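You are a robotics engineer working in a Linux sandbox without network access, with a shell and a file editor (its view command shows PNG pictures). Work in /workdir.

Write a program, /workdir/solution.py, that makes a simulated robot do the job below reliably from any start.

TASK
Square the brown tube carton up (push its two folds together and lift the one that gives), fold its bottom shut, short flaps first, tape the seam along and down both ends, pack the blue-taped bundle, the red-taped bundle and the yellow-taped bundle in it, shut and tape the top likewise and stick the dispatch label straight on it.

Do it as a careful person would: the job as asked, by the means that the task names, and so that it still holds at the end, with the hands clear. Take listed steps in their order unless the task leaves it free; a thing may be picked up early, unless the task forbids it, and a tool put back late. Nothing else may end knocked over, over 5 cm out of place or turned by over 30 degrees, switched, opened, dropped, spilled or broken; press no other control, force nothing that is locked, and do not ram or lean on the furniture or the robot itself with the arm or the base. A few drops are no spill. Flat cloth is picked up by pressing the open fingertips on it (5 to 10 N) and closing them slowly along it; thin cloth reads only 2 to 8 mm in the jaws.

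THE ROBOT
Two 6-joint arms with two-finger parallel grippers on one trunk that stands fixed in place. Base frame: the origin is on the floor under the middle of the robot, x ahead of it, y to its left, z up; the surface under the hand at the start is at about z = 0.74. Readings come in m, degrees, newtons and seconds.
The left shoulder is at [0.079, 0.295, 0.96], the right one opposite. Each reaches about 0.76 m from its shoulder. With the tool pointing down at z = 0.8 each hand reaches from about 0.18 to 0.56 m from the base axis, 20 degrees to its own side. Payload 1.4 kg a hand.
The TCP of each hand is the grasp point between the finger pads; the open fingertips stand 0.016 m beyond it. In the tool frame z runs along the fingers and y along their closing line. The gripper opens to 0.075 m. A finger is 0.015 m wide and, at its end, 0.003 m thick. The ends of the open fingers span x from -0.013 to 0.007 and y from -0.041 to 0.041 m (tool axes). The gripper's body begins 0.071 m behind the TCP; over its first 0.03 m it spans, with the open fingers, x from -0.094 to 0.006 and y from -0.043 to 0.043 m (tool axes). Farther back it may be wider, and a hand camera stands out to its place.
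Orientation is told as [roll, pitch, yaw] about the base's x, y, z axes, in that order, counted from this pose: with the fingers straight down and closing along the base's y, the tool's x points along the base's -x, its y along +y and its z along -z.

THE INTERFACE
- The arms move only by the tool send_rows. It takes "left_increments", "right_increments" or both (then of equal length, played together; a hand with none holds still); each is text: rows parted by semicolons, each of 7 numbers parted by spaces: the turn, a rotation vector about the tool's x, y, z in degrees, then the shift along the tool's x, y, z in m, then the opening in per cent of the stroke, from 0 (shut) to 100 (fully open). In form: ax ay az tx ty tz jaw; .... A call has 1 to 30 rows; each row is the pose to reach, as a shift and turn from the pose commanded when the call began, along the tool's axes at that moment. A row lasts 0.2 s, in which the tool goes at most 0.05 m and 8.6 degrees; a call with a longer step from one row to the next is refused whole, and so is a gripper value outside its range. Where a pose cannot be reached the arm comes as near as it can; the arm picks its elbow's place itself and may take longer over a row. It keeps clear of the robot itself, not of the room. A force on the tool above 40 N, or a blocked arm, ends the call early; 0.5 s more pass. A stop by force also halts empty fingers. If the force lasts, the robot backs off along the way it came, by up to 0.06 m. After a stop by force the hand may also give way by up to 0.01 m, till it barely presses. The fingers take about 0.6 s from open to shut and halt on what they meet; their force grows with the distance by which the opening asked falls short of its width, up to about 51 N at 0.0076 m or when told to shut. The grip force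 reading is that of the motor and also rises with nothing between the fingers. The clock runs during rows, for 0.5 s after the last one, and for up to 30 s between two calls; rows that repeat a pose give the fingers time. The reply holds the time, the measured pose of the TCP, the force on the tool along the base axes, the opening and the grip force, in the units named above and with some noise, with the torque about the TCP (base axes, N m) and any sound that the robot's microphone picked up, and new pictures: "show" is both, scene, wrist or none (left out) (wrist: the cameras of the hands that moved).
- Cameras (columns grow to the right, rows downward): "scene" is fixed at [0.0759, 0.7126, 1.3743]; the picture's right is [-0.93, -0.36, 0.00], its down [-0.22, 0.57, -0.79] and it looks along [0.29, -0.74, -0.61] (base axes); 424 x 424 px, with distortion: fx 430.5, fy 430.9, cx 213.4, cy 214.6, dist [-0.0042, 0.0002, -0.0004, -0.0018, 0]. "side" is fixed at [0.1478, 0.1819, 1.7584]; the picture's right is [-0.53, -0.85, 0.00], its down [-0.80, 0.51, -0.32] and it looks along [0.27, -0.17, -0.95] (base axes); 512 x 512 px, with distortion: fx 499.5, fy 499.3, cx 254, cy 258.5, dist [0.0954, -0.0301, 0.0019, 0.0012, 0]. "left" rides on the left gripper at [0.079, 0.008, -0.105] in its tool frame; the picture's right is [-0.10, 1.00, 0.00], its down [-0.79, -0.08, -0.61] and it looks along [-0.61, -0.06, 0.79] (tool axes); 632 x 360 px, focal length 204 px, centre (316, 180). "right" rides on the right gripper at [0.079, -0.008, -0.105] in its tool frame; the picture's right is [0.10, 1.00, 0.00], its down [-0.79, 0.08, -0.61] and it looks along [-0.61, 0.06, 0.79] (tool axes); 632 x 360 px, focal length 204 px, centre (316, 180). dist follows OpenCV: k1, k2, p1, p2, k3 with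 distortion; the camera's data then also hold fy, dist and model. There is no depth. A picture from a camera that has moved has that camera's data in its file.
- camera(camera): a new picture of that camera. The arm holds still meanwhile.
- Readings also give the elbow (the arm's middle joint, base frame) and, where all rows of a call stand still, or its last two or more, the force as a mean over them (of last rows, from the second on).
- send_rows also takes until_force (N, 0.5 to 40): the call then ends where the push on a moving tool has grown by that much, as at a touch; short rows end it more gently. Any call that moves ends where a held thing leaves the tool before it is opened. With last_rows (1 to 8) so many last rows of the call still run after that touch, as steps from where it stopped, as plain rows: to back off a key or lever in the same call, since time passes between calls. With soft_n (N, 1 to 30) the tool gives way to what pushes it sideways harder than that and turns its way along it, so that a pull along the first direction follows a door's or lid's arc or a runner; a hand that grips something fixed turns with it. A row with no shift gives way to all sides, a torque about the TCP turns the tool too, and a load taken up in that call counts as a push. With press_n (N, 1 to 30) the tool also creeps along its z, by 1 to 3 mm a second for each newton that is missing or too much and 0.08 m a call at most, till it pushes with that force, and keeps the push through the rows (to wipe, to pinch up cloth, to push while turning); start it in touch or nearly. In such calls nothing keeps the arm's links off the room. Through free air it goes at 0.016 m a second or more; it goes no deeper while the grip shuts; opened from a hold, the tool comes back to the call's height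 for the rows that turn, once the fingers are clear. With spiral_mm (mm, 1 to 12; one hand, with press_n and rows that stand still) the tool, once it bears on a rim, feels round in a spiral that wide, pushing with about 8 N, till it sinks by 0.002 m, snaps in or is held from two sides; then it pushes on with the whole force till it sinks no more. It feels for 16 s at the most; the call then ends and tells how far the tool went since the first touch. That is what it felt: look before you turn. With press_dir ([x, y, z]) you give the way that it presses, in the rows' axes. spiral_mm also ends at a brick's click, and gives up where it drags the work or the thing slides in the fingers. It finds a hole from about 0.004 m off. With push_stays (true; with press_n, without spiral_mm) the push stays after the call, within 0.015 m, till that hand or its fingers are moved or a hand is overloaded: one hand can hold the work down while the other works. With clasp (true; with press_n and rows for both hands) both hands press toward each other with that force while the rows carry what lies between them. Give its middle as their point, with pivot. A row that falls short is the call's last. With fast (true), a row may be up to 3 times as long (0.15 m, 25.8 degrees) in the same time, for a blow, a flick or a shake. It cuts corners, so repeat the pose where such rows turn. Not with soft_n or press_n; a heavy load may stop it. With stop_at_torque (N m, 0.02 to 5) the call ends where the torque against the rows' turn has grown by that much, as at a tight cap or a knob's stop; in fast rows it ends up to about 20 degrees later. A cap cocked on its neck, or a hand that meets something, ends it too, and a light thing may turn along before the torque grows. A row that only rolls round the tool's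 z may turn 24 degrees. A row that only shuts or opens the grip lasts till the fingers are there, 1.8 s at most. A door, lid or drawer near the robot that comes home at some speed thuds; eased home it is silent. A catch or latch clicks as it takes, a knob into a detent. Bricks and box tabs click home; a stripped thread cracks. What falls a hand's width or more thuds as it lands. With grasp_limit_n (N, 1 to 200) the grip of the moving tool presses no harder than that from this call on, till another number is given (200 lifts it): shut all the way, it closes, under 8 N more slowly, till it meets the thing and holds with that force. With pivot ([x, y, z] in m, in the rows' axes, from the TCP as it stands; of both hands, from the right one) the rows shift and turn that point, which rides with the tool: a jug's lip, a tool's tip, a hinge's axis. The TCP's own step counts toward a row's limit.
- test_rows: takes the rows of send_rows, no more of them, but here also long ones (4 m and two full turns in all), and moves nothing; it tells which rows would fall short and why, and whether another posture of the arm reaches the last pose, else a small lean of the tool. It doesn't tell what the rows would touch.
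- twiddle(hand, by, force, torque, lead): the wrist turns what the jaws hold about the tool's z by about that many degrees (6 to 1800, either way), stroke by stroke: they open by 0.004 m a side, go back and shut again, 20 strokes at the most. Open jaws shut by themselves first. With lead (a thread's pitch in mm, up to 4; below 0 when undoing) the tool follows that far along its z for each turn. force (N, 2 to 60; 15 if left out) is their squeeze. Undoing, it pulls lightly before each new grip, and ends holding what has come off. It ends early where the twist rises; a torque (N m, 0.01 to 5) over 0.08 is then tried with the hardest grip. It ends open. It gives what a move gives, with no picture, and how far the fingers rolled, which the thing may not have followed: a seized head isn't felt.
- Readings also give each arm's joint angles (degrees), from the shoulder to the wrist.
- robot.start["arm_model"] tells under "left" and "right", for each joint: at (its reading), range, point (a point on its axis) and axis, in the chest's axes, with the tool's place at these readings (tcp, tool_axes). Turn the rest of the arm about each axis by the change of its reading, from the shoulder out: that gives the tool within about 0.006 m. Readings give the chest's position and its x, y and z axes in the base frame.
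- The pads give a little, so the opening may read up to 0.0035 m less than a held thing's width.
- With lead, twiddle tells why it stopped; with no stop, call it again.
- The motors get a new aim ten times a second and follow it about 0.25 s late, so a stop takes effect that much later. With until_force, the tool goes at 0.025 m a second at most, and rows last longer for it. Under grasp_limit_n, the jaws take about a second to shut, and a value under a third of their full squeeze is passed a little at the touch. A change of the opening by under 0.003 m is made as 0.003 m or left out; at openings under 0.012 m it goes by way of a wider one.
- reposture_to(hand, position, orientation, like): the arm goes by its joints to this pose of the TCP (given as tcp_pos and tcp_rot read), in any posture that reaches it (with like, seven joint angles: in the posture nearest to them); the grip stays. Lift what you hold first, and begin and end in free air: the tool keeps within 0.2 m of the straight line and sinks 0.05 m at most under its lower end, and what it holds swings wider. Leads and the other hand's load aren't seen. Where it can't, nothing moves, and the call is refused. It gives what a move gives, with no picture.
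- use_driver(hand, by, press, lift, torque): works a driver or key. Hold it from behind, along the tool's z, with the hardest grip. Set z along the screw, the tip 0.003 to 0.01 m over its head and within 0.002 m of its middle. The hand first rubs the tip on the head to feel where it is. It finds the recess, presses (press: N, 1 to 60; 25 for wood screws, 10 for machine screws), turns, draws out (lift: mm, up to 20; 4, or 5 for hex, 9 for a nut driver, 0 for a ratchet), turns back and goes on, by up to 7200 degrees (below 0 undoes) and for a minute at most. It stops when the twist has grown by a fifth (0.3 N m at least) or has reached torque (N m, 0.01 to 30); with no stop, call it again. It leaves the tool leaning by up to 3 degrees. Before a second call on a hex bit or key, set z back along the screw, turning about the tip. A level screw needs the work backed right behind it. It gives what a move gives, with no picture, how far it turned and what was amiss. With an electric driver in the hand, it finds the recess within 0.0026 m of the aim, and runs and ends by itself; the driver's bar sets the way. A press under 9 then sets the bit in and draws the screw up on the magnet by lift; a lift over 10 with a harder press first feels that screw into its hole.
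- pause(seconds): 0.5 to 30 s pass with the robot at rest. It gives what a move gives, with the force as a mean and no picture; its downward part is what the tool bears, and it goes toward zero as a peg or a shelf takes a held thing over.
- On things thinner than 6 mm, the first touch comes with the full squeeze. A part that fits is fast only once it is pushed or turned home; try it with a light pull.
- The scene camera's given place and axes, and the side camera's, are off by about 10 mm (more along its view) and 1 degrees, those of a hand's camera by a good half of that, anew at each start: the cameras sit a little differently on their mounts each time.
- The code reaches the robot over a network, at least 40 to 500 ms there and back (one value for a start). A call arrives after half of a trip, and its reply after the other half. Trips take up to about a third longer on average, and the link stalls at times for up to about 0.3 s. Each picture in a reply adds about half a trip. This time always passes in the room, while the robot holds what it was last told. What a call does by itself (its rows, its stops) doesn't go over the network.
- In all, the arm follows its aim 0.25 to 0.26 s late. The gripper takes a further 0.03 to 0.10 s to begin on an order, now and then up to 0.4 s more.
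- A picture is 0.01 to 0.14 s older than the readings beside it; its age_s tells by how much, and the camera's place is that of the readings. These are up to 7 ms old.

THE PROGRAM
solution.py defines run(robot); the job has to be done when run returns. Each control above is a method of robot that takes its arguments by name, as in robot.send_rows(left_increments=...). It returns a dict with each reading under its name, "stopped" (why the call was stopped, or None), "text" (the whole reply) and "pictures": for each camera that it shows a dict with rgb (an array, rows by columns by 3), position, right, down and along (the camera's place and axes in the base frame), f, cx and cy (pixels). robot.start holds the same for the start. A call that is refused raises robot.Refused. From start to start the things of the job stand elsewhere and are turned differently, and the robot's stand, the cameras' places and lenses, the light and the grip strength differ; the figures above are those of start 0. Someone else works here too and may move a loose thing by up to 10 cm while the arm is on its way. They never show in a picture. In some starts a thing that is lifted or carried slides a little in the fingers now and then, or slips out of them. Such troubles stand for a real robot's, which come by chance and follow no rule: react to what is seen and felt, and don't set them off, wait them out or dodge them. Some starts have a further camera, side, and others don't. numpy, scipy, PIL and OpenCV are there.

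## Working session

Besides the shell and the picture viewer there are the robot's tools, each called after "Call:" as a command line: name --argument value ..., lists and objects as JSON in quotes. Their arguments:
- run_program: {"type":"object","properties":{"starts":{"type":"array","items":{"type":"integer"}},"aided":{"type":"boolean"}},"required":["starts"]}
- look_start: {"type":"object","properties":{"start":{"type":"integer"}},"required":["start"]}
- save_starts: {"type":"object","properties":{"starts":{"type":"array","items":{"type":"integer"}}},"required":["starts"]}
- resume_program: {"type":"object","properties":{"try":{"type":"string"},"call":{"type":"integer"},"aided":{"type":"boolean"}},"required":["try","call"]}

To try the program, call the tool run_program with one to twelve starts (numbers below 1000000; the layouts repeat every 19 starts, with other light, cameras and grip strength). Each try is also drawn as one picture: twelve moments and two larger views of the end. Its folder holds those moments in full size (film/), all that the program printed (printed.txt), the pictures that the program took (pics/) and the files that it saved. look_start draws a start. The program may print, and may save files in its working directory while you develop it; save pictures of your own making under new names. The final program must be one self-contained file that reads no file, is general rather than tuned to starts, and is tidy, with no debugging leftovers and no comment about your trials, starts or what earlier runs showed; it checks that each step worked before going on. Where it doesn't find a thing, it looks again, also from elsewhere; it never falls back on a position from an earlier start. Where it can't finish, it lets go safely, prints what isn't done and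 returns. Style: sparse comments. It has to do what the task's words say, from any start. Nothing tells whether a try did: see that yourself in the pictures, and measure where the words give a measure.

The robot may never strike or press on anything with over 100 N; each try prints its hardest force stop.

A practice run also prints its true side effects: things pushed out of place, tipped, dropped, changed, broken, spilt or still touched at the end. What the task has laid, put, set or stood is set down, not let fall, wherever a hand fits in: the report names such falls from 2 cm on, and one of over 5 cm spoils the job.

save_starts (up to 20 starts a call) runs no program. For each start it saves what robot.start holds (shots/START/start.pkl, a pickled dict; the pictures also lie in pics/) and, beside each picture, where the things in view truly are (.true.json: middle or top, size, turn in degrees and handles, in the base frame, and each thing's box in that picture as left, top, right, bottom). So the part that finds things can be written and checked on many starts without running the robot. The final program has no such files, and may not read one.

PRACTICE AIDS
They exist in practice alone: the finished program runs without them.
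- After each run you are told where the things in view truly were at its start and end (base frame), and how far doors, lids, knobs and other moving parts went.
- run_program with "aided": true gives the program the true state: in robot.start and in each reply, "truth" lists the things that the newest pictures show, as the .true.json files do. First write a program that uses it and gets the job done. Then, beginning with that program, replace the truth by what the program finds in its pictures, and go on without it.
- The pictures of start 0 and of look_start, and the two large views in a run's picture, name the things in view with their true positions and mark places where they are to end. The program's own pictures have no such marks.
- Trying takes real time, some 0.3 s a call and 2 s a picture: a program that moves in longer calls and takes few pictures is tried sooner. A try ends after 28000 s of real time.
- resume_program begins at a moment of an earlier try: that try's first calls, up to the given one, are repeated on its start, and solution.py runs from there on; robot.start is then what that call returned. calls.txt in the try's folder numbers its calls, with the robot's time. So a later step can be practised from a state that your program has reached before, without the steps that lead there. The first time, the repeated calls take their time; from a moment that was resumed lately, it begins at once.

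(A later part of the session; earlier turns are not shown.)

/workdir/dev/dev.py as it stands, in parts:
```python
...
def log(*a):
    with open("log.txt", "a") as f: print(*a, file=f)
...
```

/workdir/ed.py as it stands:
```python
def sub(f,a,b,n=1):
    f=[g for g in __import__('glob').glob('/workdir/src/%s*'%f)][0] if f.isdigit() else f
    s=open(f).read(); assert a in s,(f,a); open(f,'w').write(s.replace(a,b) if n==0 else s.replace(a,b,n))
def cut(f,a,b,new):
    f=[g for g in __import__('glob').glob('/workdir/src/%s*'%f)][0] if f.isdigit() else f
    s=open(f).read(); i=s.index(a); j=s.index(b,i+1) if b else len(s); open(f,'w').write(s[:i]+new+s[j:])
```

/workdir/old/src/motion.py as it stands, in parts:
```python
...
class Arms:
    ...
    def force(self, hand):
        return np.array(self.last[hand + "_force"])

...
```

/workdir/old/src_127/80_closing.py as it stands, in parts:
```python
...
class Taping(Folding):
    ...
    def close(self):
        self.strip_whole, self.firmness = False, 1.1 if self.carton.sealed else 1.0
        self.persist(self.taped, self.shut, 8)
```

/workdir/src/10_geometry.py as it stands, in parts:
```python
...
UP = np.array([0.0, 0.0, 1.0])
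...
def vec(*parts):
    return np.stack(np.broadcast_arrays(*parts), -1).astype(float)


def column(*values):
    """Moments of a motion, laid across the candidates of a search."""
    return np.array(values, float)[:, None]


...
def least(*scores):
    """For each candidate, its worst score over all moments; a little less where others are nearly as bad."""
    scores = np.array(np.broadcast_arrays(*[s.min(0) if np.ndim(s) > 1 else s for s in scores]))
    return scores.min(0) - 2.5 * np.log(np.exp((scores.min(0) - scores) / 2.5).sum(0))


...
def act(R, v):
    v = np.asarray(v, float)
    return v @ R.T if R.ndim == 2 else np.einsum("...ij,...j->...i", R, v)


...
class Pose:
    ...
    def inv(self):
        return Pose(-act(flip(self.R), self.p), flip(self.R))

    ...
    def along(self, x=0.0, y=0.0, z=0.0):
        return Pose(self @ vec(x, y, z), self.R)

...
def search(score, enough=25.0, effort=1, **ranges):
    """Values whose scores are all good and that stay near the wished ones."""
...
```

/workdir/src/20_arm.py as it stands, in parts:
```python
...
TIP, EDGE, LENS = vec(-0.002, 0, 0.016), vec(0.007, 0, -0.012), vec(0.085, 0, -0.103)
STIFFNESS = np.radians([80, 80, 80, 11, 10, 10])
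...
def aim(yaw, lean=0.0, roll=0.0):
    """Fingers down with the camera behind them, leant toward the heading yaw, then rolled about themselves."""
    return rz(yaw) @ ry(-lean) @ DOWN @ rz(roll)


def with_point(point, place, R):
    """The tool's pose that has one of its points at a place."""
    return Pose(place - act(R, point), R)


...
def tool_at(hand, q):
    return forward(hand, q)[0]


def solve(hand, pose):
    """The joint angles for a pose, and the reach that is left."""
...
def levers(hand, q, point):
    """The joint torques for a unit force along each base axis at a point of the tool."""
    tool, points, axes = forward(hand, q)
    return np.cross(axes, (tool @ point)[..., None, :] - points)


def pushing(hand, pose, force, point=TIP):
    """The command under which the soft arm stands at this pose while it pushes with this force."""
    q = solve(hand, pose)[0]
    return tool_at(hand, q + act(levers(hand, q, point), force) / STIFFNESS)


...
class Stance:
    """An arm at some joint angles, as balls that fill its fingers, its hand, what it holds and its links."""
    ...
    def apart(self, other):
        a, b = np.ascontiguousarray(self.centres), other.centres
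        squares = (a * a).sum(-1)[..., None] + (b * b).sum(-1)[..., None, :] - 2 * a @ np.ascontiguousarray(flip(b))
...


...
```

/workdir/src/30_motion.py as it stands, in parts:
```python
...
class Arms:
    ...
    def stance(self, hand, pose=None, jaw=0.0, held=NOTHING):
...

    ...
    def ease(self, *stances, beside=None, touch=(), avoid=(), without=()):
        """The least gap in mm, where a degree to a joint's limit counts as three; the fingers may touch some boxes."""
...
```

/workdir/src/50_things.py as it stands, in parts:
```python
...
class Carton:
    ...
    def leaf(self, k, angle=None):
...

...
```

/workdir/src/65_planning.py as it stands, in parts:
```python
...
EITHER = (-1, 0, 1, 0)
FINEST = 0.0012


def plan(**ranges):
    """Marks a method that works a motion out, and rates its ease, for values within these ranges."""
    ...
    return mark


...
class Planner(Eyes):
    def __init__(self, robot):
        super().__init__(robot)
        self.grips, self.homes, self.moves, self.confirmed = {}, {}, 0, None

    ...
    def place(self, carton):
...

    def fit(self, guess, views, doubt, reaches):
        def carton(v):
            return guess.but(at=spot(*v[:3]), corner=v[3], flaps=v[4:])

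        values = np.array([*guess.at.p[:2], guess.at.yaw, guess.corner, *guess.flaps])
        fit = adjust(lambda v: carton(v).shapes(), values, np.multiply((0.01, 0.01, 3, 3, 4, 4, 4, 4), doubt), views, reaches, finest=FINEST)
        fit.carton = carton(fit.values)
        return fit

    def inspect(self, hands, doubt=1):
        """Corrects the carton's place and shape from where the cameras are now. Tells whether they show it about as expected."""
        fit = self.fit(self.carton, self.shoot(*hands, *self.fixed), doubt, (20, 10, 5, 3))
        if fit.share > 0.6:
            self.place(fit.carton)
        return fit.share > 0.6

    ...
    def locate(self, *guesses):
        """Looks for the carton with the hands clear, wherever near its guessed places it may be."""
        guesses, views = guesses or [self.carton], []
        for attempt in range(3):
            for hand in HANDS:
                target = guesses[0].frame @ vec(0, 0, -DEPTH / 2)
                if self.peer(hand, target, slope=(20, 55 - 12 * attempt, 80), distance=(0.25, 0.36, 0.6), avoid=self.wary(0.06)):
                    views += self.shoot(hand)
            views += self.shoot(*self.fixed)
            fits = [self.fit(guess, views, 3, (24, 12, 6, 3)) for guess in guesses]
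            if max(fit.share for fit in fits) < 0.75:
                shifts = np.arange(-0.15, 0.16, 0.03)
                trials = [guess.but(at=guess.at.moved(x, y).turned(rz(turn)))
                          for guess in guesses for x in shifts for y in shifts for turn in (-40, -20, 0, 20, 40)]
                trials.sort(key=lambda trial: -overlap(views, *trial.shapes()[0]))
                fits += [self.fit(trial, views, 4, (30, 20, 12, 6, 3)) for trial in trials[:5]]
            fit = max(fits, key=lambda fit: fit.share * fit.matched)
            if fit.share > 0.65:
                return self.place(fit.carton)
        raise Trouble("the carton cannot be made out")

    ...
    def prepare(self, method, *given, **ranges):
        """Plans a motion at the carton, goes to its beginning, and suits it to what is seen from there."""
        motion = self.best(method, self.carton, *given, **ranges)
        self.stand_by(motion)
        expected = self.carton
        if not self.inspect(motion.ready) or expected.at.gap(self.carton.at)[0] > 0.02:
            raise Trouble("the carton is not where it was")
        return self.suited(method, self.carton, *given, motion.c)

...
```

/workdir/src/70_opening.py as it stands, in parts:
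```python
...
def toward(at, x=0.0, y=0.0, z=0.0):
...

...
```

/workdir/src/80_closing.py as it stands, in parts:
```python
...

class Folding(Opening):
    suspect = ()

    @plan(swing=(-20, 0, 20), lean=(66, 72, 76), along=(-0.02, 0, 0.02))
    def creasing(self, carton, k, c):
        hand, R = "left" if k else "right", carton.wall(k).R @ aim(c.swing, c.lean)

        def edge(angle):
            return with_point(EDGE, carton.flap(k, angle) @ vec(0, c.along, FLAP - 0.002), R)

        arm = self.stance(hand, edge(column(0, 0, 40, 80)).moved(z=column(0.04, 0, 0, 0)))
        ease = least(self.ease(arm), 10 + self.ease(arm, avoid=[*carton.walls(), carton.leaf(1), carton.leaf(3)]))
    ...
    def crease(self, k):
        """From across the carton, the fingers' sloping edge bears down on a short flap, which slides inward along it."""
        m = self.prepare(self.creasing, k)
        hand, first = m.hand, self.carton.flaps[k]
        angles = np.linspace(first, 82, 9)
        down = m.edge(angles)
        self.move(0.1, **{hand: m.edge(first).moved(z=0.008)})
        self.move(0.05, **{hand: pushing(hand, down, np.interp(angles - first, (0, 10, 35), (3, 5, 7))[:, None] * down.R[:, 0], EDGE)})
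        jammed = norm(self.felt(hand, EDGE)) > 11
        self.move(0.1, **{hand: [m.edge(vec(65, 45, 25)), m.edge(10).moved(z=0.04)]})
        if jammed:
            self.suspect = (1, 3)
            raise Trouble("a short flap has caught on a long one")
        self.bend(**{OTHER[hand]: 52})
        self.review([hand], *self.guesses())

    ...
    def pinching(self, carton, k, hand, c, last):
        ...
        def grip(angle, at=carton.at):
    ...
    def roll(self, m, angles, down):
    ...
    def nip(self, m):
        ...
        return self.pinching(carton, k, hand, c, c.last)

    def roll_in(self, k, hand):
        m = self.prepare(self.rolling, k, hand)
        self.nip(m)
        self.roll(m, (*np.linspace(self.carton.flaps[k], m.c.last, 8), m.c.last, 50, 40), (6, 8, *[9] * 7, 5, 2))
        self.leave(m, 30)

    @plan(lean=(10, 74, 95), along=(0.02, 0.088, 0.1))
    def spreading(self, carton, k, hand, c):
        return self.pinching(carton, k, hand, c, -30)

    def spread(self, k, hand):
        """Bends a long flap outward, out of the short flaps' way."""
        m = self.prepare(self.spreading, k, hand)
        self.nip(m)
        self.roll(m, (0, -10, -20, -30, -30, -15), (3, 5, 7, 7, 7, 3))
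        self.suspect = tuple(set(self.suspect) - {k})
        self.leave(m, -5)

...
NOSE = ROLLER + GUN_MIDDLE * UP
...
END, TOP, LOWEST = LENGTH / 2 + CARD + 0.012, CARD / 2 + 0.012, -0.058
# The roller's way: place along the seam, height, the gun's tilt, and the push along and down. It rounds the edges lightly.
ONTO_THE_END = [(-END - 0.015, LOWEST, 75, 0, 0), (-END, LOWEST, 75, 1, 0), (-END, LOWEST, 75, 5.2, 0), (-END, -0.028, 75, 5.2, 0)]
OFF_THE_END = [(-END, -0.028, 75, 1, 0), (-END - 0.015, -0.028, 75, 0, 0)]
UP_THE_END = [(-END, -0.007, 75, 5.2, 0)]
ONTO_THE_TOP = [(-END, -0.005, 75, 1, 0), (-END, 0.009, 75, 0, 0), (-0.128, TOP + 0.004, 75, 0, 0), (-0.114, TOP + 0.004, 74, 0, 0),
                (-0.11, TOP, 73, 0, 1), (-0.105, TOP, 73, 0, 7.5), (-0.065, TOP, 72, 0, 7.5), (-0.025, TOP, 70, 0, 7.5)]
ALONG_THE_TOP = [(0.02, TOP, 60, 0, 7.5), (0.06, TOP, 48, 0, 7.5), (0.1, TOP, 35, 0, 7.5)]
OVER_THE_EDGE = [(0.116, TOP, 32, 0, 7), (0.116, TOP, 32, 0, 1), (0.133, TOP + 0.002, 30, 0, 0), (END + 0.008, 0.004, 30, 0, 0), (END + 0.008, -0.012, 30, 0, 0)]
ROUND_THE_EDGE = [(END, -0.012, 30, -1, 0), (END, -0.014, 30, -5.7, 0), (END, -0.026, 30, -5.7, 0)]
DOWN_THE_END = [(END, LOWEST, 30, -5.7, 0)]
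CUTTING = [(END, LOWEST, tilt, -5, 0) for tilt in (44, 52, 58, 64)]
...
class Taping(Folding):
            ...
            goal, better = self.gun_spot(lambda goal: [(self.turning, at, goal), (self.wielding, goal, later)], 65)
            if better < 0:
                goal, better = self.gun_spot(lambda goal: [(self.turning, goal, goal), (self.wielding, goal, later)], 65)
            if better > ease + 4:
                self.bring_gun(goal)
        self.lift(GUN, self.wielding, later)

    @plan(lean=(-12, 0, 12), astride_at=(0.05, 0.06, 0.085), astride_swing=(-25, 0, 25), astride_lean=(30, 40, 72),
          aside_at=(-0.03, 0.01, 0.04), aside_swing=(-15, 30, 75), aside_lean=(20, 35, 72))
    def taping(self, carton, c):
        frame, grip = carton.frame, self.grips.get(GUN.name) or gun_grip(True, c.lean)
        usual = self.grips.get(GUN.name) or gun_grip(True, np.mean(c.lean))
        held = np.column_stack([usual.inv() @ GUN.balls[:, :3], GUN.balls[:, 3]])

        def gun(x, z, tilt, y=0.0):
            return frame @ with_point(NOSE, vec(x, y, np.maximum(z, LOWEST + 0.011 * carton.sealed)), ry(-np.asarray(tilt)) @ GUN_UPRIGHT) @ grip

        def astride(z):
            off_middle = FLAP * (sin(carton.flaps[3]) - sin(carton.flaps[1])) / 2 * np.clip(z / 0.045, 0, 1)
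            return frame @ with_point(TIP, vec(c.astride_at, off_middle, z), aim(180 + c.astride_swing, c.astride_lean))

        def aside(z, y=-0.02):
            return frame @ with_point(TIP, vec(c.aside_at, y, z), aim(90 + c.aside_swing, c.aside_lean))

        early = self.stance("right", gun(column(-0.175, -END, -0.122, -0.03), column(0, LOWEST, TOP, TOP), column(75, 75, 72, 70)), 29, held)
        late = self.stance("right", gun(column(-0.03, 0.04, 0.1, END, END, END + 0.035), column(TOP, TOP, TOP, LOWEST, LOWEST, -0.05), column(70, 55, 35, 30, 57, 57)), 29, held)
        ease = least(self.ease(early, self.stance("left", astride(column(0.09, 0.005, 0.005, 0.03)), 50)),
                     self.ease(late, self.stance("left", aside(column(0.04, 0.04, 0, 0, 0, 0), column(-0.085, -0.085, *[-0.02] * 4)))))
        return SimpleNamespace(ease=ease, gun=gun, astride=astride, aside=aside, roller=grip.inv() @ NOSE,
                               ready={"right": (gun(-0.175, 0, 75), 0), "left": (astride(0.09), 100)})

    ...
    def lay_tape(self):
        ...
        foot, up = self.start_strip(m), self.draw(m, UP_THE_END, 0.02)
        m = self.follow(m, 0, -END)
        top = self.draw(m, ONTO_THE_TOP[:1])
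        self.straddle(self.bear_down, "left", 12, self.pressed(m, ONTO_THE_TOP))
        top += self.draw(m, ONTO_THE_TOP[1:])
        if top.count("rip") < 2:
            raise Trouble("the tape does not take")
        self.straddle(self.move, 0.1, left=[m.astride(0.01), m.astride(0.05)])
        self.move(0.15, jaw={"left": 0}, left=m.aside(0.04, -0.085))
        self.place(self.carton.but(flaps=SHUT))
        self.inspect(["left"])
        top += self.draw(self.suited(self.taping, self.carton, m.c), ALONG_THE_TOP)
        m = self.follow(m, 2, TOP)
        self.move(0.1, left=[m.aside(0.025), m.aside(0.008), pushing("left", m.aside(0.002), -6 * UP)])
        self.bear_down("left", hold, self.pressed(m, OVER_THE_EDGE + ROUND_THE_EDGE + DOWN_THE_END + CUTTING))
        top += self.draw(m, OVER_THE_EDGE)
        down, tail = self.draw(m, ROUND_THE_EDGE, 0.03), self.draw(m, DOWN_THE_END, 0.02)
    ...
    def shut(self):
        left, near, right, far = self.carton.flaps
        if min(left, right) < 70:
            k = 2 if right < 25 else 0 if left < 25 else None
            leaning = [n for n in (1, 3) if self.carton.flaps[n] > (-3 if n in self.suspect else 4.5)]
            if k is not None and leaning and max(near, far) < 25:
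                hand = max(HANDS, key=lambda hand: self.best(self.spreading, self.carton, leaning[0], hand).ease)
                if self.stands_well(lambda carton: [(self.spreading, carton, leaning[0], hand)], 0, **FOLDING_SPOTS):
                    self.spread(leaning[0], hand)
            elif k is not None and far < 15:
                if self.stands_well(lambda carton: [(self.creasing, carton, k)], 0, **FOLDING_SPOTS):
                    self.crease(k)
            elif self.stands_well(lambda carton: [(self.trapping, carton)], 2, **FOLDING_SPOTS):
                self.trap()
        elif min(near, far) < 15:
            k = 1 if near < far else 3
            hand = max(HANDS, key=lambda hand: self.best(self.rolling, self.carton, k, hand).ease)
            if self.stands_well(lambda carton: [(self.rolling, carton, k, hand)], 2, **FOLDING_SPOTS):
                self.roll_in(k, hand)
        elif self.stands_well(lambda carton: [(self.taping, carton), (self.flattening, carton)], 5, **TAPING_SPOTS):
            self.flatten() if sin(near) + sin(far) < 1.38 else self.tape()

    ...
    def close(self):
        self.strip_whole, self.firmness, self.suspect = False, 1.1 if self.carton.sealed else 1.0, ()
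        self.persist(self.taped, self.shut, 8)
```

```bash
cd /workdir && cat > tq.py <<'E'
"""tq.py BATCH FROM TO [starts]: true and estimated roller places at some steps of each taping"""
import sys,re,glob
a,b=map(int,sys.argv[2:4])
for d in sorted(glob.glob('runs/%s*_start*'%sys.argv[1])):
    if sys.argv[4:] and d.split('start')[1] not in sys.argv[4:]: continue
    out=None; snd=''
    for l in open(d+'/log.txt'):
        if 'LAY_TAPE' in l or ' END ' in l:
            if out and len(out)>1: print(out[0],' '.join(out[1+a:1+b]))
            out=[d.split('start')[1]+'@'+l.split()[0]]
        h=re.search(r'heard:(.*)',l)
        if h: snd=''.join(w[0] for w in re.findall(r'\w+',h[1]) if w in('rip','snap'))
        m=re.search(r'true \[(.*?)\] h(\S+) .*est \[(.*?)\] h(\S+) \| f\[(.*?)\]',l)
        if m and out:
            t,e=[list(map(int,m[k].split())) for k in (1,3)]; f=list(map(float,m[5].split()))
            out.append('(%d,%d,%d h%s|%+d,%+d|%.0f,%.0f%s)'%(*t,m[2],e[0]-t[0],e[2]-t[2],f[0],f[2],snd)); snd=''
E
python3 tq.py 135 15 29 19 25 28 29 30 31 34 | grep -v '^30@[567]' | sed 's/-0\b/0/g'
```

```text
19@394 (110,6,14 h35|-11,-2|-2,-9rr) (142,31,-49 h35|-12,+1|0,-1) (134,8,7 h32|-15,+2|1,1) (150,4,15 h30|-15,+1|0,0) (160,7,6 h30|-14,+2|0,0) (159,9,-10 h30|-14,+2|-1,0) (146,12,-6 h29|-15,+2|-2,-1) (136,10,-10 h27|-19,+2|-5,-1r) (136,6,-20 h28|-18,+3|-5,-1) (136,5,-50 h28|-17,+3|-4,-0r) (136,1,-50 h41|-18,+2|-4,-1) (134,1,-48 h49|-17,+2|-3,-1s) (150,3,-54 h52|-14,+2|0,0) (187,6,-44 h57|-16,+2|0,0)
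19@742 (109,2,11 h34|-12,-2|-1,-8rr) (143,11,-21 h35|-13,+1|-3,-5) (135,1,9 h32|-16,+1|0,0) (149,2,14 h30|-14,+2|0,1) (160,3,4 h29|-14,+1|-1,0) (159,2,-10 h29|-15,+1|-1,-1) (144,8,-9 h29|-16,+2|-1,-1) (136,4,-10 h27|-18,+2|-5,-0r) (135,2,-23 h27|-17,+4|-5,-1r) (136,1,-42 h27|-17,+3|-5,-1r) (134,-3,-41 h41|-17,+1|-3,0) (135,-5,-40 h49|-18,+1|-4,-1s) (150,-3,-46 h52|-14,+2|0,0) (186,1,-46 h57|-15,+2|1,2)
25@445 (102,-5,13 h35|-2,-5|-1,-7rr) (117,-5,19 h31|-2,-5|0,-7) (128,-6,14 h33|-7,-2|0,0) (138,-1,17 h29|-5,-2|2,2) (150,-2,9 h29|-5,-3|1,0) (151,-2,-10 h30|-6,-1|-1,-1) (136,3,-4 h28|-7,-4|-1,-1) (134,3,-9 h27|-10,-1|-6,-1r) (134,-1,-17 h28|-10,-2|-5,-0r) (135,-3,-52 h28|-10,+0|-5,-1r) (134,-6,-52 h42|-10,-1|-4,0) (136,-8,-52 h51|-11,+0|-5,-1s) (141,-7,-51 h52|-4,-1|0,0) (177,-5,-44 h57|-6,-1|1,2)
25@739 (102,-9,11 h34|-4,-5|0,-6rr) (137,-13,2 h35|-8,-3|-2,-5) (130,-8,11 h33|-8,-1|1,1) (141,-3,17 h29|-7,-1|0,0) (150,-5,7 h29|-7,-2|1,1) (151,-7,-9 h29|-7,-2|0,0) (136,2,-6 h28|-9,-1|-1,0) (135,4,-8 h28|-13,-1|-6,-0r) (136,-2,-21 h28|-13,+0|-6,-1r) (136,-6,-41 h28|-13,-1|-6,-0r) (136,-11,-42 h42|-14,+0|-4,0) (135,-11,-41 h49|-12,+0|-5,-2s) (147,-13,-43 h53|-9,+0|0,1) (182,-8,-45 h58|-10,+0|1,2)
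28@393 (104,-2,14 h34|-4,-4|-1,-8rr) (137,-4,-1 h36|-6,-2|-2,-5) (132,-2,8 h33|-7,-1|-1,0) (141,2,15 h29|-6,+0|1,1) (151,2,5 h29|-7,-2|0,0) (152,0,-9 h29|-6,-1|-1,-1) (137,6,-8 h29|-7,+1|-2,-1) (134,7,-9 h27|-10,+0|-6,-1r) (135,3,-21 h28|-10,+0|-7,-2r) (135,1,-56 h28|-9,+1|-8,-2r) (134,-2,-54 h42|-9,-1|-5,-1) (135,-3,-54 h50|-9,-1|-4,-0s) (143,-5,-53 h52|-5,+0|0,0) (179,0,-48 h57|-6,+0|1,1)
29@294 (95,-6,14 h33|+4,-4|0,-6rr) (110,-8,17 h29|+2,-3|0,-8r) (115,-7,19 h30|+2,-3|-1,-2) (128,-1,15 h29|+3,-1|0,0) (136,-1,3 h29|+3,-1|-1,0) (143,-10,-9 h29|+2,-2|-1,0) (134,-7,-7 h29|+1,-1|-2,-1) (135,-5,-11 h29|-4,+0|-6,-1r) (134,-5,-20 h28|-3,-1|-6,-1r) (134,-8,-53 h28|-1,-1|-6,-1r) (135,-7,-56 h43|-3,+2|-5,0) (135,-7,-54 h50|-2,+0|-5,-1s) (136,-8,-58 h51|+2,+1|0,0) (170,-7,-48 h56|+3,+2|0,0)
29@605 (100,-11,12 h33|+2,-4|0,-6rrr) (111,-9,18 h30|+3,-5|-2,-4) (111,-9,18 h30|+3,-5|-2,-4) (115,17,43 h31|-2,-1|0,0) (-273,40,-48 h179|-10,+6|0,0s) (-276,40,-70 h179|-7,+6|0,0) (-275,40,-70 h179|-10,+4|0,-1) (-275,40,-67 h-179|-21,+6|1,-2)
30@305 (94,-7,11 h34|+3,-5|0,-7rr) (109,-6,21 h30|+3,-8|-1,-7r) (118,-6,19 h31|-2,-3|0,-1) (135,-6,20 h29|-2,-2|0,0) (144,-5,10 h29|+0,-4|0,0) (146,-7,-4 h29|-1,-4|0,0) (135,-2,-5 h29|-4,-2|-1,0) (136,4,0 h25|-28,-4|-4,0) (135,-1,-10 h25|-28,-3|-4,-1) (135,-4,-42 h25|-27,-4|-4,-1) (136,-9,-45 h39|-33,-2|-2,-1) (135,-10,-45 h46|-32,-3|-3,-1) (137,-10,-44 h53|-33,-3|-3,-1s) (167,-10,-49 h51|-29,-3|-1,-1)
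30@393 (94,-9,11 h34|+5,-5|0,-6rr) (108,-8,19 h31|+5,-6|0,-7r) (115,-7,21 h31|+2,-5|0,-2) (121,3,23 h29|+4,-4|-1,0) (127,6,18 h30|+4,-4|-4,-2) (134,-7,8 h33|+2,-3|-6,-4) (134,-15,1 h29|-4,-3|-3,-2) (134,2,-2 h24|-28,-1|-3,0) (136,-4,-11 h25|-29,-1|-4,-1) (134,-4,-41 h24|-28,-2|-4,-1) (135,-8,-46 h38|-34,-2|-3,-1) (136,-11,-46 h47|-35,-1|-3,-1) (135,-13,-44 h52|-36,-3|-2,-0s) (171,-16,-53 h52|-34,-2|-1,-1)
30@478 (95,-7,11 h34|+3,-7|0,-6) (104,-6,22 h29|+4,-9|1,-6s) (118,-4,21 h31|-1,-5|0,-1) (134,-4,22 h29|+0,-5|0,0) (144,-5,12 h29|+0,-5|0,-1) (146,-5,-3 h29|-1,-5|0,-1) (135,1,-1 h28|-2,-6|-2,-1) (136,0,-3 h27|-20,-2|-6,-0r) (135,-3,-11 h26|-18,-4|-6,0) (137,-4,-45 h27|-20,-3|-6,-1) (136,-8,-48 h41|-19,-3|-5,-1) (135,-8,-46 h48|-17,-4|-6,-2s) (150,-9,-48 h51|-12,-5|0,0) (184,-4,-40 h56|-11,-4|0,1)
31@295 (106,13,14 h35|-10,-1|-1,-8rr) (142,17,-20 h37|-13,+1|0,-2) (133,13,10 h33|-13,+1|0,0) (146,12,15 h30|-12,+1|1,1) (158,14,5 h31|-12,+2|1,0) (157,16,-11 h30|-11,+1|0,0) (143,20,-7 h30|-13,+1|-2,-1) (134,19,-10 h28|-15,+2|-6,-2r) (134,15,-20 h28|-15,+2|-6,-1r) (135,14,-53 h28|-15,+3|-5,-1r) (135,9,-51 h42|-16,+0|-4,-1) (137,7,-50 h50|-17,+0|-3,-0s) (150,9,-52 h52|-13,+0|0,-1) (185,13,-41 h58|-14,-1|1,1)
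31@648 (106,11,11 h35|-10,+0|1,-6rr) (144,11,-14 h37|-13,+1|0,-2) (134,13,9 h34|-12,+2|0,0) (145,16,15 h30|-10,+1|0,0) (156,15,2 h31|-11,+3|0,0) (154,16,-12 h30|-9,+2|-1,-1) (140,21,-11 h29|-12,+3|-2,-1) (136,23,-11 h28|-16,+5|-7,-2) (135,17,-23 h28|-15,+4|-6,-1r) (135,16,-44 h29|-14,+4|-6,-1r) (135,12,-43 h43|-16,+3|-6,-2) (137,10,-42 h51|-18,+2|-6,-4s) (149,10,-44 h53|-13,+1|1,1) (185,11,-44 h58|-12,+1|1,2)
34@446 (97,3,14 h34|+2,-3|-2,-9rr) (112,1,17 h31|+1,-3|-1,-8r) (120,1,16 h31|-4,+3|-1,-2) (140,4,12 h30|-5,+4|0,0) (150,2,4 h30|-5,+4|0,0) (148,5,-12 h29|-4,+2|1,1) (135,7,-13 h29|-1,+8|-3,-2) (135,5,-20 h29|-4,+8|-7,-1r) (135,1,-27 h29|-4,+7|-5,0) (134,1,-59 h29|-2,+7|-7,-2r) (135,3,-61 h44|-5,+9|-5,-1) (136,-2,-58 h51|-5,+8|-4,0s) (140,0,-60 h52|-3,+8|0,-1) (173,6,-53 h57|-1,+8|1,1)
```

```bash
cd /workdir && for s in 19 20 25 27 28 29 30 31 34; do ./rg 135_start$s 0 900 200 | awk -v s=$s '/LAY_TAPE/{if(o)print o; o=s"@"$1; n=0} /^ *[0-9]+ L\[[^R]*$/{last=$0} /true \[/{n++; if(n==2||n==17){sub(/^ *[0-9]+ /,"",last); sub(/ r[0-9]+ w.*/,"",last); o=o"  "last}} END{print o}' | grep 'L\['; done; ./rg 135_start30 305 352 150 'true \[' | head -50
```

```text
19@394  L[406 13 920.8] f[-0.4 0.1 -14.2]  L[468 14 918.3] f[-0.8 0. -18.1]
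19@742  L[394 13 841.5] f[0.1 -0.2 -14.9]  L[455 2 841.0] f[0.1 -0.6 -14.6]
20@296  L[394 -62 922.3] f[0.3 -0.1 -14.8]  L[446 -68 920.9] f[-0.4 0.8 -16.2]
20@582  L[381 -27 843.5] f[1. -0.8 -15.8]  L[426 -30 844.2] f[-0.4 0.1 -14.5]
20@672  L[393 -34 843.6] f[0.8 -0.4 -14.9]  L[460 -55 843.1] f[-0.2 0.1 -14.]
25@445  L[360 -58 923.2] f[0.7 -0.6 -16.1]  L[426 -75 921.5] f[-0.1 0.2 -17.8]
25@739  L[377 -57 843.8] f[0.8 -0.9 -15.6]  L[441 -80 843.9] f[-0.1 -0.2 -14.4]
27@335  L[337 13 923.6] f[0.9 -0.4 -16.6]  L[399 -8 922.7] f[0.3 -0.3 -18.8]
28@393  L[321 -134 922.7] f[0.4 -0.3 -15.3]  L[394 -167 922.1] f[-0.1 -0.3 -15.3]
29@294  L[300 -116 924.4] f[0.4 -0.3 -15.8]  L[350 -153 925.1] f[-0.1 -0.4 -15.9]
29@605  L[303 -91 845.3] f[0.2 -0.2 -14.7]  L[355 -154 849.8] f[-0.1 0.3 -6.6]
30@305  L[403 23 926.8] f[0.5 -0.2 -15.8]  L[469 -9 931.9] f[0.4 -0.6 -7.]
30@393  L[419 -7 927.1] f[0.5 -0.4 -14.1]  L[473 -22 931.8] f[0.1 -0.3 -6.9]
30@478  L[425 -15 927.6] f[0.2 -0.4 -14.1]  L[467 -20 928.1] f[-0.1 0.1 -15.6]
30@576  L[412 -9 927.2] f[0.5 -0.4 -14.2]  L[450 -6 931.8] f[0. 0. -6.8]
30@660  L[398 -12 927.2] f[0.7 -0.5 -14.9]  L[437 -16 932.1] f[-0.3 0.2 -6.8]
30@750  L[394 -29 927.0] f[0.2 -0.4 -15.5]
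31@295  L[340 -70 922.0] f[0.7 -0.5 -16.1]  L[407 -83 920.2] f[-0. -0.7 -18.2]
31@648  L[356 -80 842.6] f[0.8 -1. -15.7]  L[426 -126 842.0] f[-0.1 -0.3 -14.2]
34@446  L[400 -32 918.5] f[-0.9 0.7 -13.5]  L[457 -35 917.5] f[-0.6 0.1 -16.7]
 305 grip tape gun [0.5 -0.5 -0.2 -0.2 0.4 0.3] share 0.53 n 89 est [0.636 -0.169 0.799] true(0.628 -0.187 0.796 63.0) tilt 0
 305 LAY_TAPE t=544
 305 plan taping 8 [lean=-0.0625 astride_at=0.0621 astride_swing=-3.6 astride_lean=43.9 aside_at=0.00896 aside_swing=43.8 aside_lean=60.8] 0.5s
 308 L[273 401 986.9] f[0.2 0.2 -1.4] r1 w75.1 gun(603 -151 1078 -36)
 313 inspect True C(0.460 -0.023 141.8) c89 f[85 47 86 51] share [0.92] n 529 true(0.408 -0.098 0.867 -39.0)
 314 grip tape gun [1.8 -0.6 -0.7 -0.3 -0.4 -0.2] share 0.82 n 136 est [0.604 -0.14 1.074] true(0.603 -0.151 1.078 -36.0) tilt 91
 315 sight_gun -0.00334094229115231 
 316 L[411 14 985.6] f[0.8 -0.6 -0.7] r1 w75.1 
 317 L[403 21 954.8] f[1. -0.9 -5.9] r5 w75.1 bb62 fb62
 318 L[402 20 944.4] f[0.8 -0.9 -8.9] r9 w55.9 bb75 fb75 lb89 rb89
 319 L[402 21 931.6] f[0.7 -0.4 -10.3] r9 w43.3 bb88 fb87
 320 L[402 20 928.9] f[2.1 -1.7 -12.9] r14 w33.7 bb90 fb90
 321 L[406 22 928.4] f[3.8 -3.4 -15.8] r15 w27.0 
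 322 L[403 23 926.8] f[0.5 -0.2 -15.8] r15 w27.0 
 <326 heard: rip
 <327 heard: rip
 329 L[402 23 927.6] f[-0. 0.1 -12.6] r13 w26.6 
 <334 heard: rip
 <335 heard: rip
 <336 heard: rip
 337 L[406 19 971.6] f[-1.1 0.9 1.6] r5 w26.6 
 338 L[501 54 961.4] f[-0.4 0.3 0.5] r8 w0.0 
 341 inspect True C(0.457 -0.027 140.9) c89 f[90 89 90 88] share [0.95, 0.8] n 435 true(0.405 -0.099 0.867 -40.0)
 <342 heard: rip, rip
 <343 heard: rip, rip
 <344 heard: rip, rip
 345 L[469 -9 931.0] f[0. -1.5 -8.5] r10 w0.0 
 346 L[469 -9 931.9] f[0.4 -0.6 -7.] r7 w0.0 
 <347 heard: rip
```

```bash
cd /workdir && python3 - <<'E'
from ed import *
sub('65','FINEST = 0.0012\n','')
sub('65','finest=FINEST','finest=0.0016')
sub('65','self.grips, self.homes, self.moves, self.confirmed = {}, {}, 0, None','self.grips, self.homes, self.moves, self.confirmed, self.located = {}, {}, 0, None, None')
sub('65','def inspect(self, hands, doubt=1):','def inspect(self, hands, doubt=1, enough=0.6):')
sub('65','''        if fit.share > 0.6:
            self.place(fit.carton)
        return fit.share > 0.6''','''        if fit.share > enough:
            self.place(fit.carton)
        return fit.share > enough''')
sub('65','if not self.inspect(motion.ready) or expected','if not self.inspect(motion.ready, 1, 0.35 if expected is self.located else 0.5) or expected')
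sub('65','''            if fit.share > 0.65:
                return self.place(fit.carton)
''','''            if fit.share > 0.65 - 0.04 * attempt:
                self.located = fit.carton
                return self.place(fit.carton)
''')
sub('65','''        guesses, views = guesses or [self.carton], []
        for attempt in range(3):
''','''        guesses = guesses or [self.carton]
        for attempt in range(3):
            views = []
''')
# pushing split
sub('20','''def pushing(hand, pose, force, point=TIP):
    """The command under which the soft arm stands at this pose while it pushes with this force."""
    q = solve(hand, pose)[0]
    return tool_at(hand, q + act(levers(hand, q, point), force) / STIFFNESS)
''','''def strained(hand, q, force, point=TIP):
    return q + act(levers(hand, q, point), force) / STIFFNESS


def pushing(hand, pose, force, point=TIP):
    """The command under which the soft arm stands at this pose while it pushes with this force."""
    return tool_at(hand, strained(hand, solve(hand, pose)[0], force, point))
''')
# spreading
sub('80','''    @plan(lean=(10, 74, 95), along=(0.02, 0.088, 0.1))
    def spreading(self, carton, k, hand, c):
        return self.pinching(carton, k, hand, c, -30)
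''','''    @plan(lean=(-10, 45, 85), along=(-0.02, 0.05, 0.09))
    def spreading(self, carton, k, hand, c):
        m = self.pinching(carton, k, hand, c, -30)
        arm = self.stance(hand, m.grip(carton.flaps[k]).along(z=column(-0.045, -0.02, 0)), 40)
        m.ease = least(m.ease, self.ease(arm, avoid=[carton.leaf(0), carton.leaf(2)]))
        return m
''')
sub('80','''        m = self.prepare(self.spreading, k, hand)
        self.nip(m)
        self.roll(m, (0, -10, -20, -30, -30, -15), (3, 5, 7, 7, 7, 3))
        self.suspect = tuple(set(self.suspect) - {k})
''','''        m = self.prepare(self.spreading, k, hand)
        self.leaning[k] += 5
        self.nip(m)
        self.roll(m, (0, -10, -20, -30, -30, -15), (3, 5, 7, 7, 7, 3))
''')
sub('80','''            self.suspect = (1, 3)
''','''            self.leaning = {1: -3, 3: -3}
''')
sub('80','''class Folding(Opening):
    suspect = ()

''','''class Folding(Opening):
''')
sub('80','leaning = [n for n in (1, 3) if self.carton.flaps[n] > (-3 if n in self.suspect else 4.5)]','leaning = [n for n, allowed in self.leaning.items() if self.carton.flaps[n] > allowed]')
sub('80','''        self.strip_whole, self.firmness, self.suspect = False, 1.1 if self.carton.sealed else 1.0, ()
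''','''        self.strip_whole, self.firmness = False, 1.1 if self.carton.sealed else 1.0
        self.leaning = dict.fromkeys((1, 3), 7 if self.carton.sealed else 4)
''')
E
cat cr.py | head -5; python3 cr.py 135 2>&1 | cut -c1-330 | head -30
```

```text
import sys,glob,re
for d in sorted(sum([glob.glob('runs/%s*'%a) for a in sys.argv[1:]],[])):
    st={}; out=[]; L=open(d+'/log.txt').read().split('\n'); wait=0
    for l in L:
        if re.search(r' (CREASE|SPREAD)',l): wait=1; cur=l.split()[1][:2]+l.split()[2]
19 CR2 c87/84 e2,2 t0,1 F4 | CR0 c88/88 e1,1 t0,-2 F4 | SP1 c87/91 e5,-1 t1,0 F3 | SP3 c90/91 e-7,6 t-7,0 F5 | CR2 c91/91 e-7,-7 t-7,-6 F2 | CR0 c91/91 e-5,-8 t-7,-6 F4
20 CR2 c82/83 e2,2 t0,1 F3 | CR0 c87/88 e1,-2 t0,-2 F4 | CR2 c90/90 e2,2 t1,0 F3 | CR0 c89/90 e2,3 t1,0 F3
22 CR2 c80/80 e2,4 t0,3 F15 | SP1 c73/73 e1,3 t0,3 F1 | SP1 c70/70 e2,2 t0,3 F1 | SP1 c68/69 e-2,3 t0,3 F6 | SP1 c72/71 e-1,3 t-1,3 F3 | SP3 c73/71 e-6,3 t-6,3 F1 | SP3 c73/71 e-6,3 t-6,3 F2
25 CR2 c80/80 e2,2 t0,1 F4 | CR0 c86/88 e0,-1 t0,-2 F3 | CR2 c91/89 e3,2 t2,1 F3 | CR0 c90/89 e2,1 t2,1 F3
26 
27 CR2 c82/81 e1,1 t0,1 F4 | CR0 c86/88 e1,-1 t0,-2 F4 | SP1 c91/89 e3,5 t3,3 F2 | SP3 c90/89 e-7,5 t-6,3 F2 | SP3 c90/89 e-8,4 t-6,3 F4 | SP3 c88/89 e-7,5 t-6,3 F4 | SP3 c89/89 e-8,5 t-6,3 F4
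28 CR2 c80/79 e1,2 t0,1 F4 | CR0 c87/88 e1,-1 t0,-2 F4 | SP1 c92/89 e4,1 t1,1 F3 | CR2 c92/89 e-7,2 t-6,1 F3 | CR0 c90/89 e-7,0 t-6,1 F3
29 CR2 c76/77 e2,1 t0,1 F5 | CR0 c87/88 e2,0 t0,-2 F4 | CR2 c89/90 e2,2 t1,0 F3 | CR0 c90/90 e3,2 t1,0 F3
30 CR2 c83/83 e2,2 t0,1 F4 | CR0 c87/88 e1,0 t0,-1 F4
31 CR2 c85/85 e1,1 t0,1 F3 | CR0 c87/88 e0,0 t0,-2 F4 | SP1 c88/89 e5,4 t1,0 F2 | SP3 c88/89 e-6,6 t-6,0 F4 | CR2 c90/89 e-6,-6 t-6,-6 F3 | CR0 c90/89 e-8,-8 t-6,-6 F4
33 
34 CR2 c83/83 e1,0 t0,1 F4 | CR0 c87/88 e1,-1 t0,-2 F5
```

```bash
cd /workdir && python3 - <<'E'
from ed import *
sub('80','7 if self.carton.sealed else 4)','6.5 if self.carton.sealed else 3.4)')
sub('80','(-END, -0.028, 75, 5.2, 0)]\nOFF_THE_END = [(-END, -0.028, 75, 1, 0), (-END - 0.015, -0.028, 75, 0, 0)]\nUP_THE_END = [(-END, -0.007, 75, 5.2, 0)]\nONTO_THE_TOP = [(-END, -0.005, 75, 1, 0),',
 '(-END, -0.033, 75, 5.2, 0)]\nOFF_THE_END = [(-END, -0.033, 75, 1, 0), (-END - 0.015, -0.033, 75, 0, 0)]\nUP_THE_END = [(-END, -0.015, 75, 5.2, 0)]\nONTO_THE_TOP = [(-END, -0.014, 75, 1, 0),')
sub('80','(0.1, TOP, 35, 0, 7.5)]\nOVER_THE_EDGE = [(0.116, TOP, 32, 0, 7), (0.116, TOP, 32, 0, 1), (0.133, TOP + 0.002, 30, 0, 0),',
 '(0.095, TOP, 38, 0, 7.5)]\nOVER_THE_EDGE = [(0.109, TOP, 35, 0, 7), (0.109, TOP, 35, 0, 1), (0.133, TOP + 0.002, 32, 0, 0),')
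sub('80','LOWEST + 0.011 * carton.sealed','LOWEST + 0.006 * carton.sealed')
sub('80','''aside_at=(-0.03, 0.01, 0.04), aside_swing=(-15, 30, 75), aside_lean=(20, 35, 72))''','''aside_at=(-0.05, 0.01, 0.04), aside_off=(0.02, 0.02, 0.045), aside_swing=(-25, 30, 85), aside_lean=(15, 35, 72))''')
sub('80','''        def aside(z, y=-0.02):
            return frame @ with_point(TIP, vec(c.aside_at, y, z), aim(90 + c.aside_swing, c.aside_lean))
''','''        def aside(z, out=0.0):
            return frame @ with_point(TIP, vec(c.aside_at, -np.maximum(c.aside_off, out), z), aim(90 + c.aside_swing, c.aside_lean))

        def orders_apart(holding, way):
            x, z, tilt, along, down = [column(*values) for values in zip(*way)]
            right = strained("right", solve("right", gun(x, z, tilt))[0], toward(carton.at, along, 0, -down), usual.inv() @ NOSE)
            return Stance("right", right, 29).apart(Stance("left", strained("left", solve("left", holding)[0], -column(8, 16)[..., None, None] * UP), 35))
''')
sub('80','''                     self.ease(late, self.stance("left", aside(column(0.04, 0.04, 0, 0, 0, 0), column(-0.085, -0.085, *[-0.02] * 4)))))
''','''                     self.ease(late, self.stance("left", aside(column(0.04, 0.04, 0, 0, 0, 0), column(0.085, 0.085, 0, 0, 0, 0)))),
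                     *orders_apart(astride(0.005), ONTO_THE_END[-1:] + ONTO_THE_TOP[-1:]),
                     *orders_apart(aside(0), OVER_THE_EDGE[:2] + ROUND_THE_EDGE[1:2] + DOWN_THE_END + CUTTING[1:2]))
''')
sub('80','m.aside(0.04, -0.085)','m.aside(0.04, 0.085)')
E
grep -n "def least" -A8 src/10_geometry.py; grep -n "def column" -A4 src/10_geometry.py;  grep -n "^def search" -A32 src/10_geometry.py; cat t3.py | head -50
```

```text
54:def least(*scores):
55-    """For each candidate, its worst score over all moments; a little less where others are nearly as bad."""
56-    scores = np.array(np.broadcast_arrays(*[s.min(0) if np.ndim(s) > 1 else s for s in scores]))
57-    return scores.min(0) - 2.5 * np.log(np.exp((scores.min(0) - scores) / 2.5).sum(0))
58-
59-
60-def spin(axis, deg):
61-    R = np.zeros(np.shape(deg) + (3, 3))
62-    i, j = (axis + 1) % 3, (axis + 2) % 3
25:def column(*values):
26-    """Moments of a motion, laid across the candidates of a search."""
27-    return np.array(values, float)[:, None]
28-
29-
179:def search(score, enough=25.0, effort=1, **ranges):
180-    """Values whose scores are all good and that stay near the wished ones."""
181-    low, wished, high, weight, named = spans(ranges)
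182-    rng = np.random.default_rng(1)
183-    count = 40 * len(low) * effort
184-    trials = np.vstack([np.clip(wished, low, high), rng.uniform(low, high, (2 * count, len(low)))])
185-    kept = np.zeros((0, len(low) + 2))
186-    for step in range(5 + 2 * effort):
187-        scores = np.array([np.broadcast_to(part, len(trials)) for part in score(named(trials.T))])
188-        worth = np.where(scores > 0, -enough * np.expm1(-2 * np.abs(scores) / enough), 3 * scores).sum(0)
189-        worth -= (2 * (trials - wished) / (high - low + 1e-9)) ** 2 @ weight
190-        kept = np.vstack([kept, np.column_stack([trials, scores.min(0), worth])])
191-        kept = kept[np.argsort(-kept[:, -1])[:count // 10]]
192-        a, b, c = kept[rng.integers(len(kept), size=(3, count)), :-2]
193-        noise = rng.normal(size=a.shape) * (high - low) * 0.12 * 0.7 ** step
194-        trials = np.clip(a + 0.5 * (b - c) + noise * (rng.random(a.shape) < 0.5), low, high)
195-    best = named(kept[0, :-2])
196-    best.ease = kept[0, -2]
197-    return best
from dry import *
from multiprocessing import Pool
class Dry(Labelling):
    def say(s,name,method,*given,**r):
        m=s.best(method,*given,**r); s.out.append('%s %.0f'%(name,m.ease))
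        if m.ease<LOWEST: s.out.append('{'+why(s,method,*given,c=m.c)+'}')
        if m.ease<-7: raise Trouble('no room')
        return m
    def free_hands(s): raise KeyError('stuck')
    def slide(s,goal): s.say('slide'+sp(goal),s.sliding,s.carton,goal); s.place(s.carton.but(at=goal))
    def crack(s): s.say('crack',s.cracking,s.carton); s.cracked=True
    def square(s): s.say('sq',s.squaring,s.carton); s.place(s.carton.but(corner=88))
    def stand(s,hand,goal):
        s.say('stand'+hand[0]+sp(goal),s.standing,s.carton,hand,goal); s.place(Carton(goal,90,(0,0,0,5) if s.carton.sealed else (0,5,0,0),s.carton.sealed))
    def crease(s,k): s.say('cr',s.creasing,s.carton,k); s.bend(**{SIDES[k]:52})
    def trap(s): s.say('trap',s.trapping,s.carton); s.bend(left=86,right=86,far=32)
    def roll_in(s,k,h): s.say('roll'+h[0],s.rolling,s.carton,k,h); s.bend(**{SIDES[k]:30})
    def haul(s,k,h,goal): s.say('haul%d%s'%(k,h[0])+sp(goal),s.hauling,s.carton,k,h,goal); s.place(s.carton.but(at=goal))
    def spread(s,k,h): s.say('spread%d'%k+h[0],s.spreading,s.carton,k,h); s.bend(**{SIDES[k]:-5})
    def flatten(s): s.say('flat',s.flattening,s.carton); s.bend(near=50,far=50)
    def turn_gun(s,goal): s.homes.setdefault(GUN.name,s.at[GUN.name]); s.say('gun'+sp(goal),s.turning,s.at[GUN.name],goal); s.note(GUN,(*goal.p[:2],goal.yaw))
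    def lift(s,th,method,*g,**r): s.lean=s.say('lift',method,s.at[th.name],*g,**r).c.lean
    def lay_tape(s): s.say('tape',s.taping,s.carton,lean=s.lean); s.place(s.carton.but(flaps=SHUT)); s.strip_whole=True
    def topple(s): s.place(s.say('topple',s.toppling,s.carton).lying)
    def put_in(s,b,slot): s.say('take',s.taking,s.at[b.name],b,lean=(0,0,0)); slot or s.say('pack',s.packing,s.carton); s.packed.append(b.name); del s.boxes[b.name]
    def take_label(s,hand,m): s.say('label'+hand[0],s.labelling,s.carton,hand); return True
    def lay_label(s,hand,m): s.label='laid'
    def wipe(s,place): s.say('wipe',s.wiping,s.carton,max(HANDS,key=lambda h:s.best(s.wiping,s.carton,h,place).ease),place); s.label='rubbed down'
    def rest(s,*a): pass
    def stick(s): s.label,s.label_grip="on feeder",{}; s.persist(lambda: s.label=="rubbed down",s.advance_label,8)
def one(k):
    t=time.time(); job=world(k,Dry); job.out=[]; parked(job,[])
    try:
        job.square_up(); job.stand_up(); job.close(); job.turn_over(); job.stand_up(job.packing); job.pack(); job.close(); job.stick(); job.finish()
    except KeyError: job.out.append('STUCK')
    o=job.out
    if SHORT: o=[x for x in o if x[0]=='{' or x=='STUCK' or '(' in x and SHORT<2 or float(x.split()[-1])<6]
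    return '%d: '%k+' '.join(o)+' %.0fs'%(time.time()-t)
import os
LOWEST=int(os.environ.get('LOW',0)); SHORT=int(os.environ.get('SHORT',2))
if __name__=='__main__':
    for s in Pool(2).imap(one,[int(a) for a in sys.argv[1:]] or range(19)): print(s,flush=True)
```

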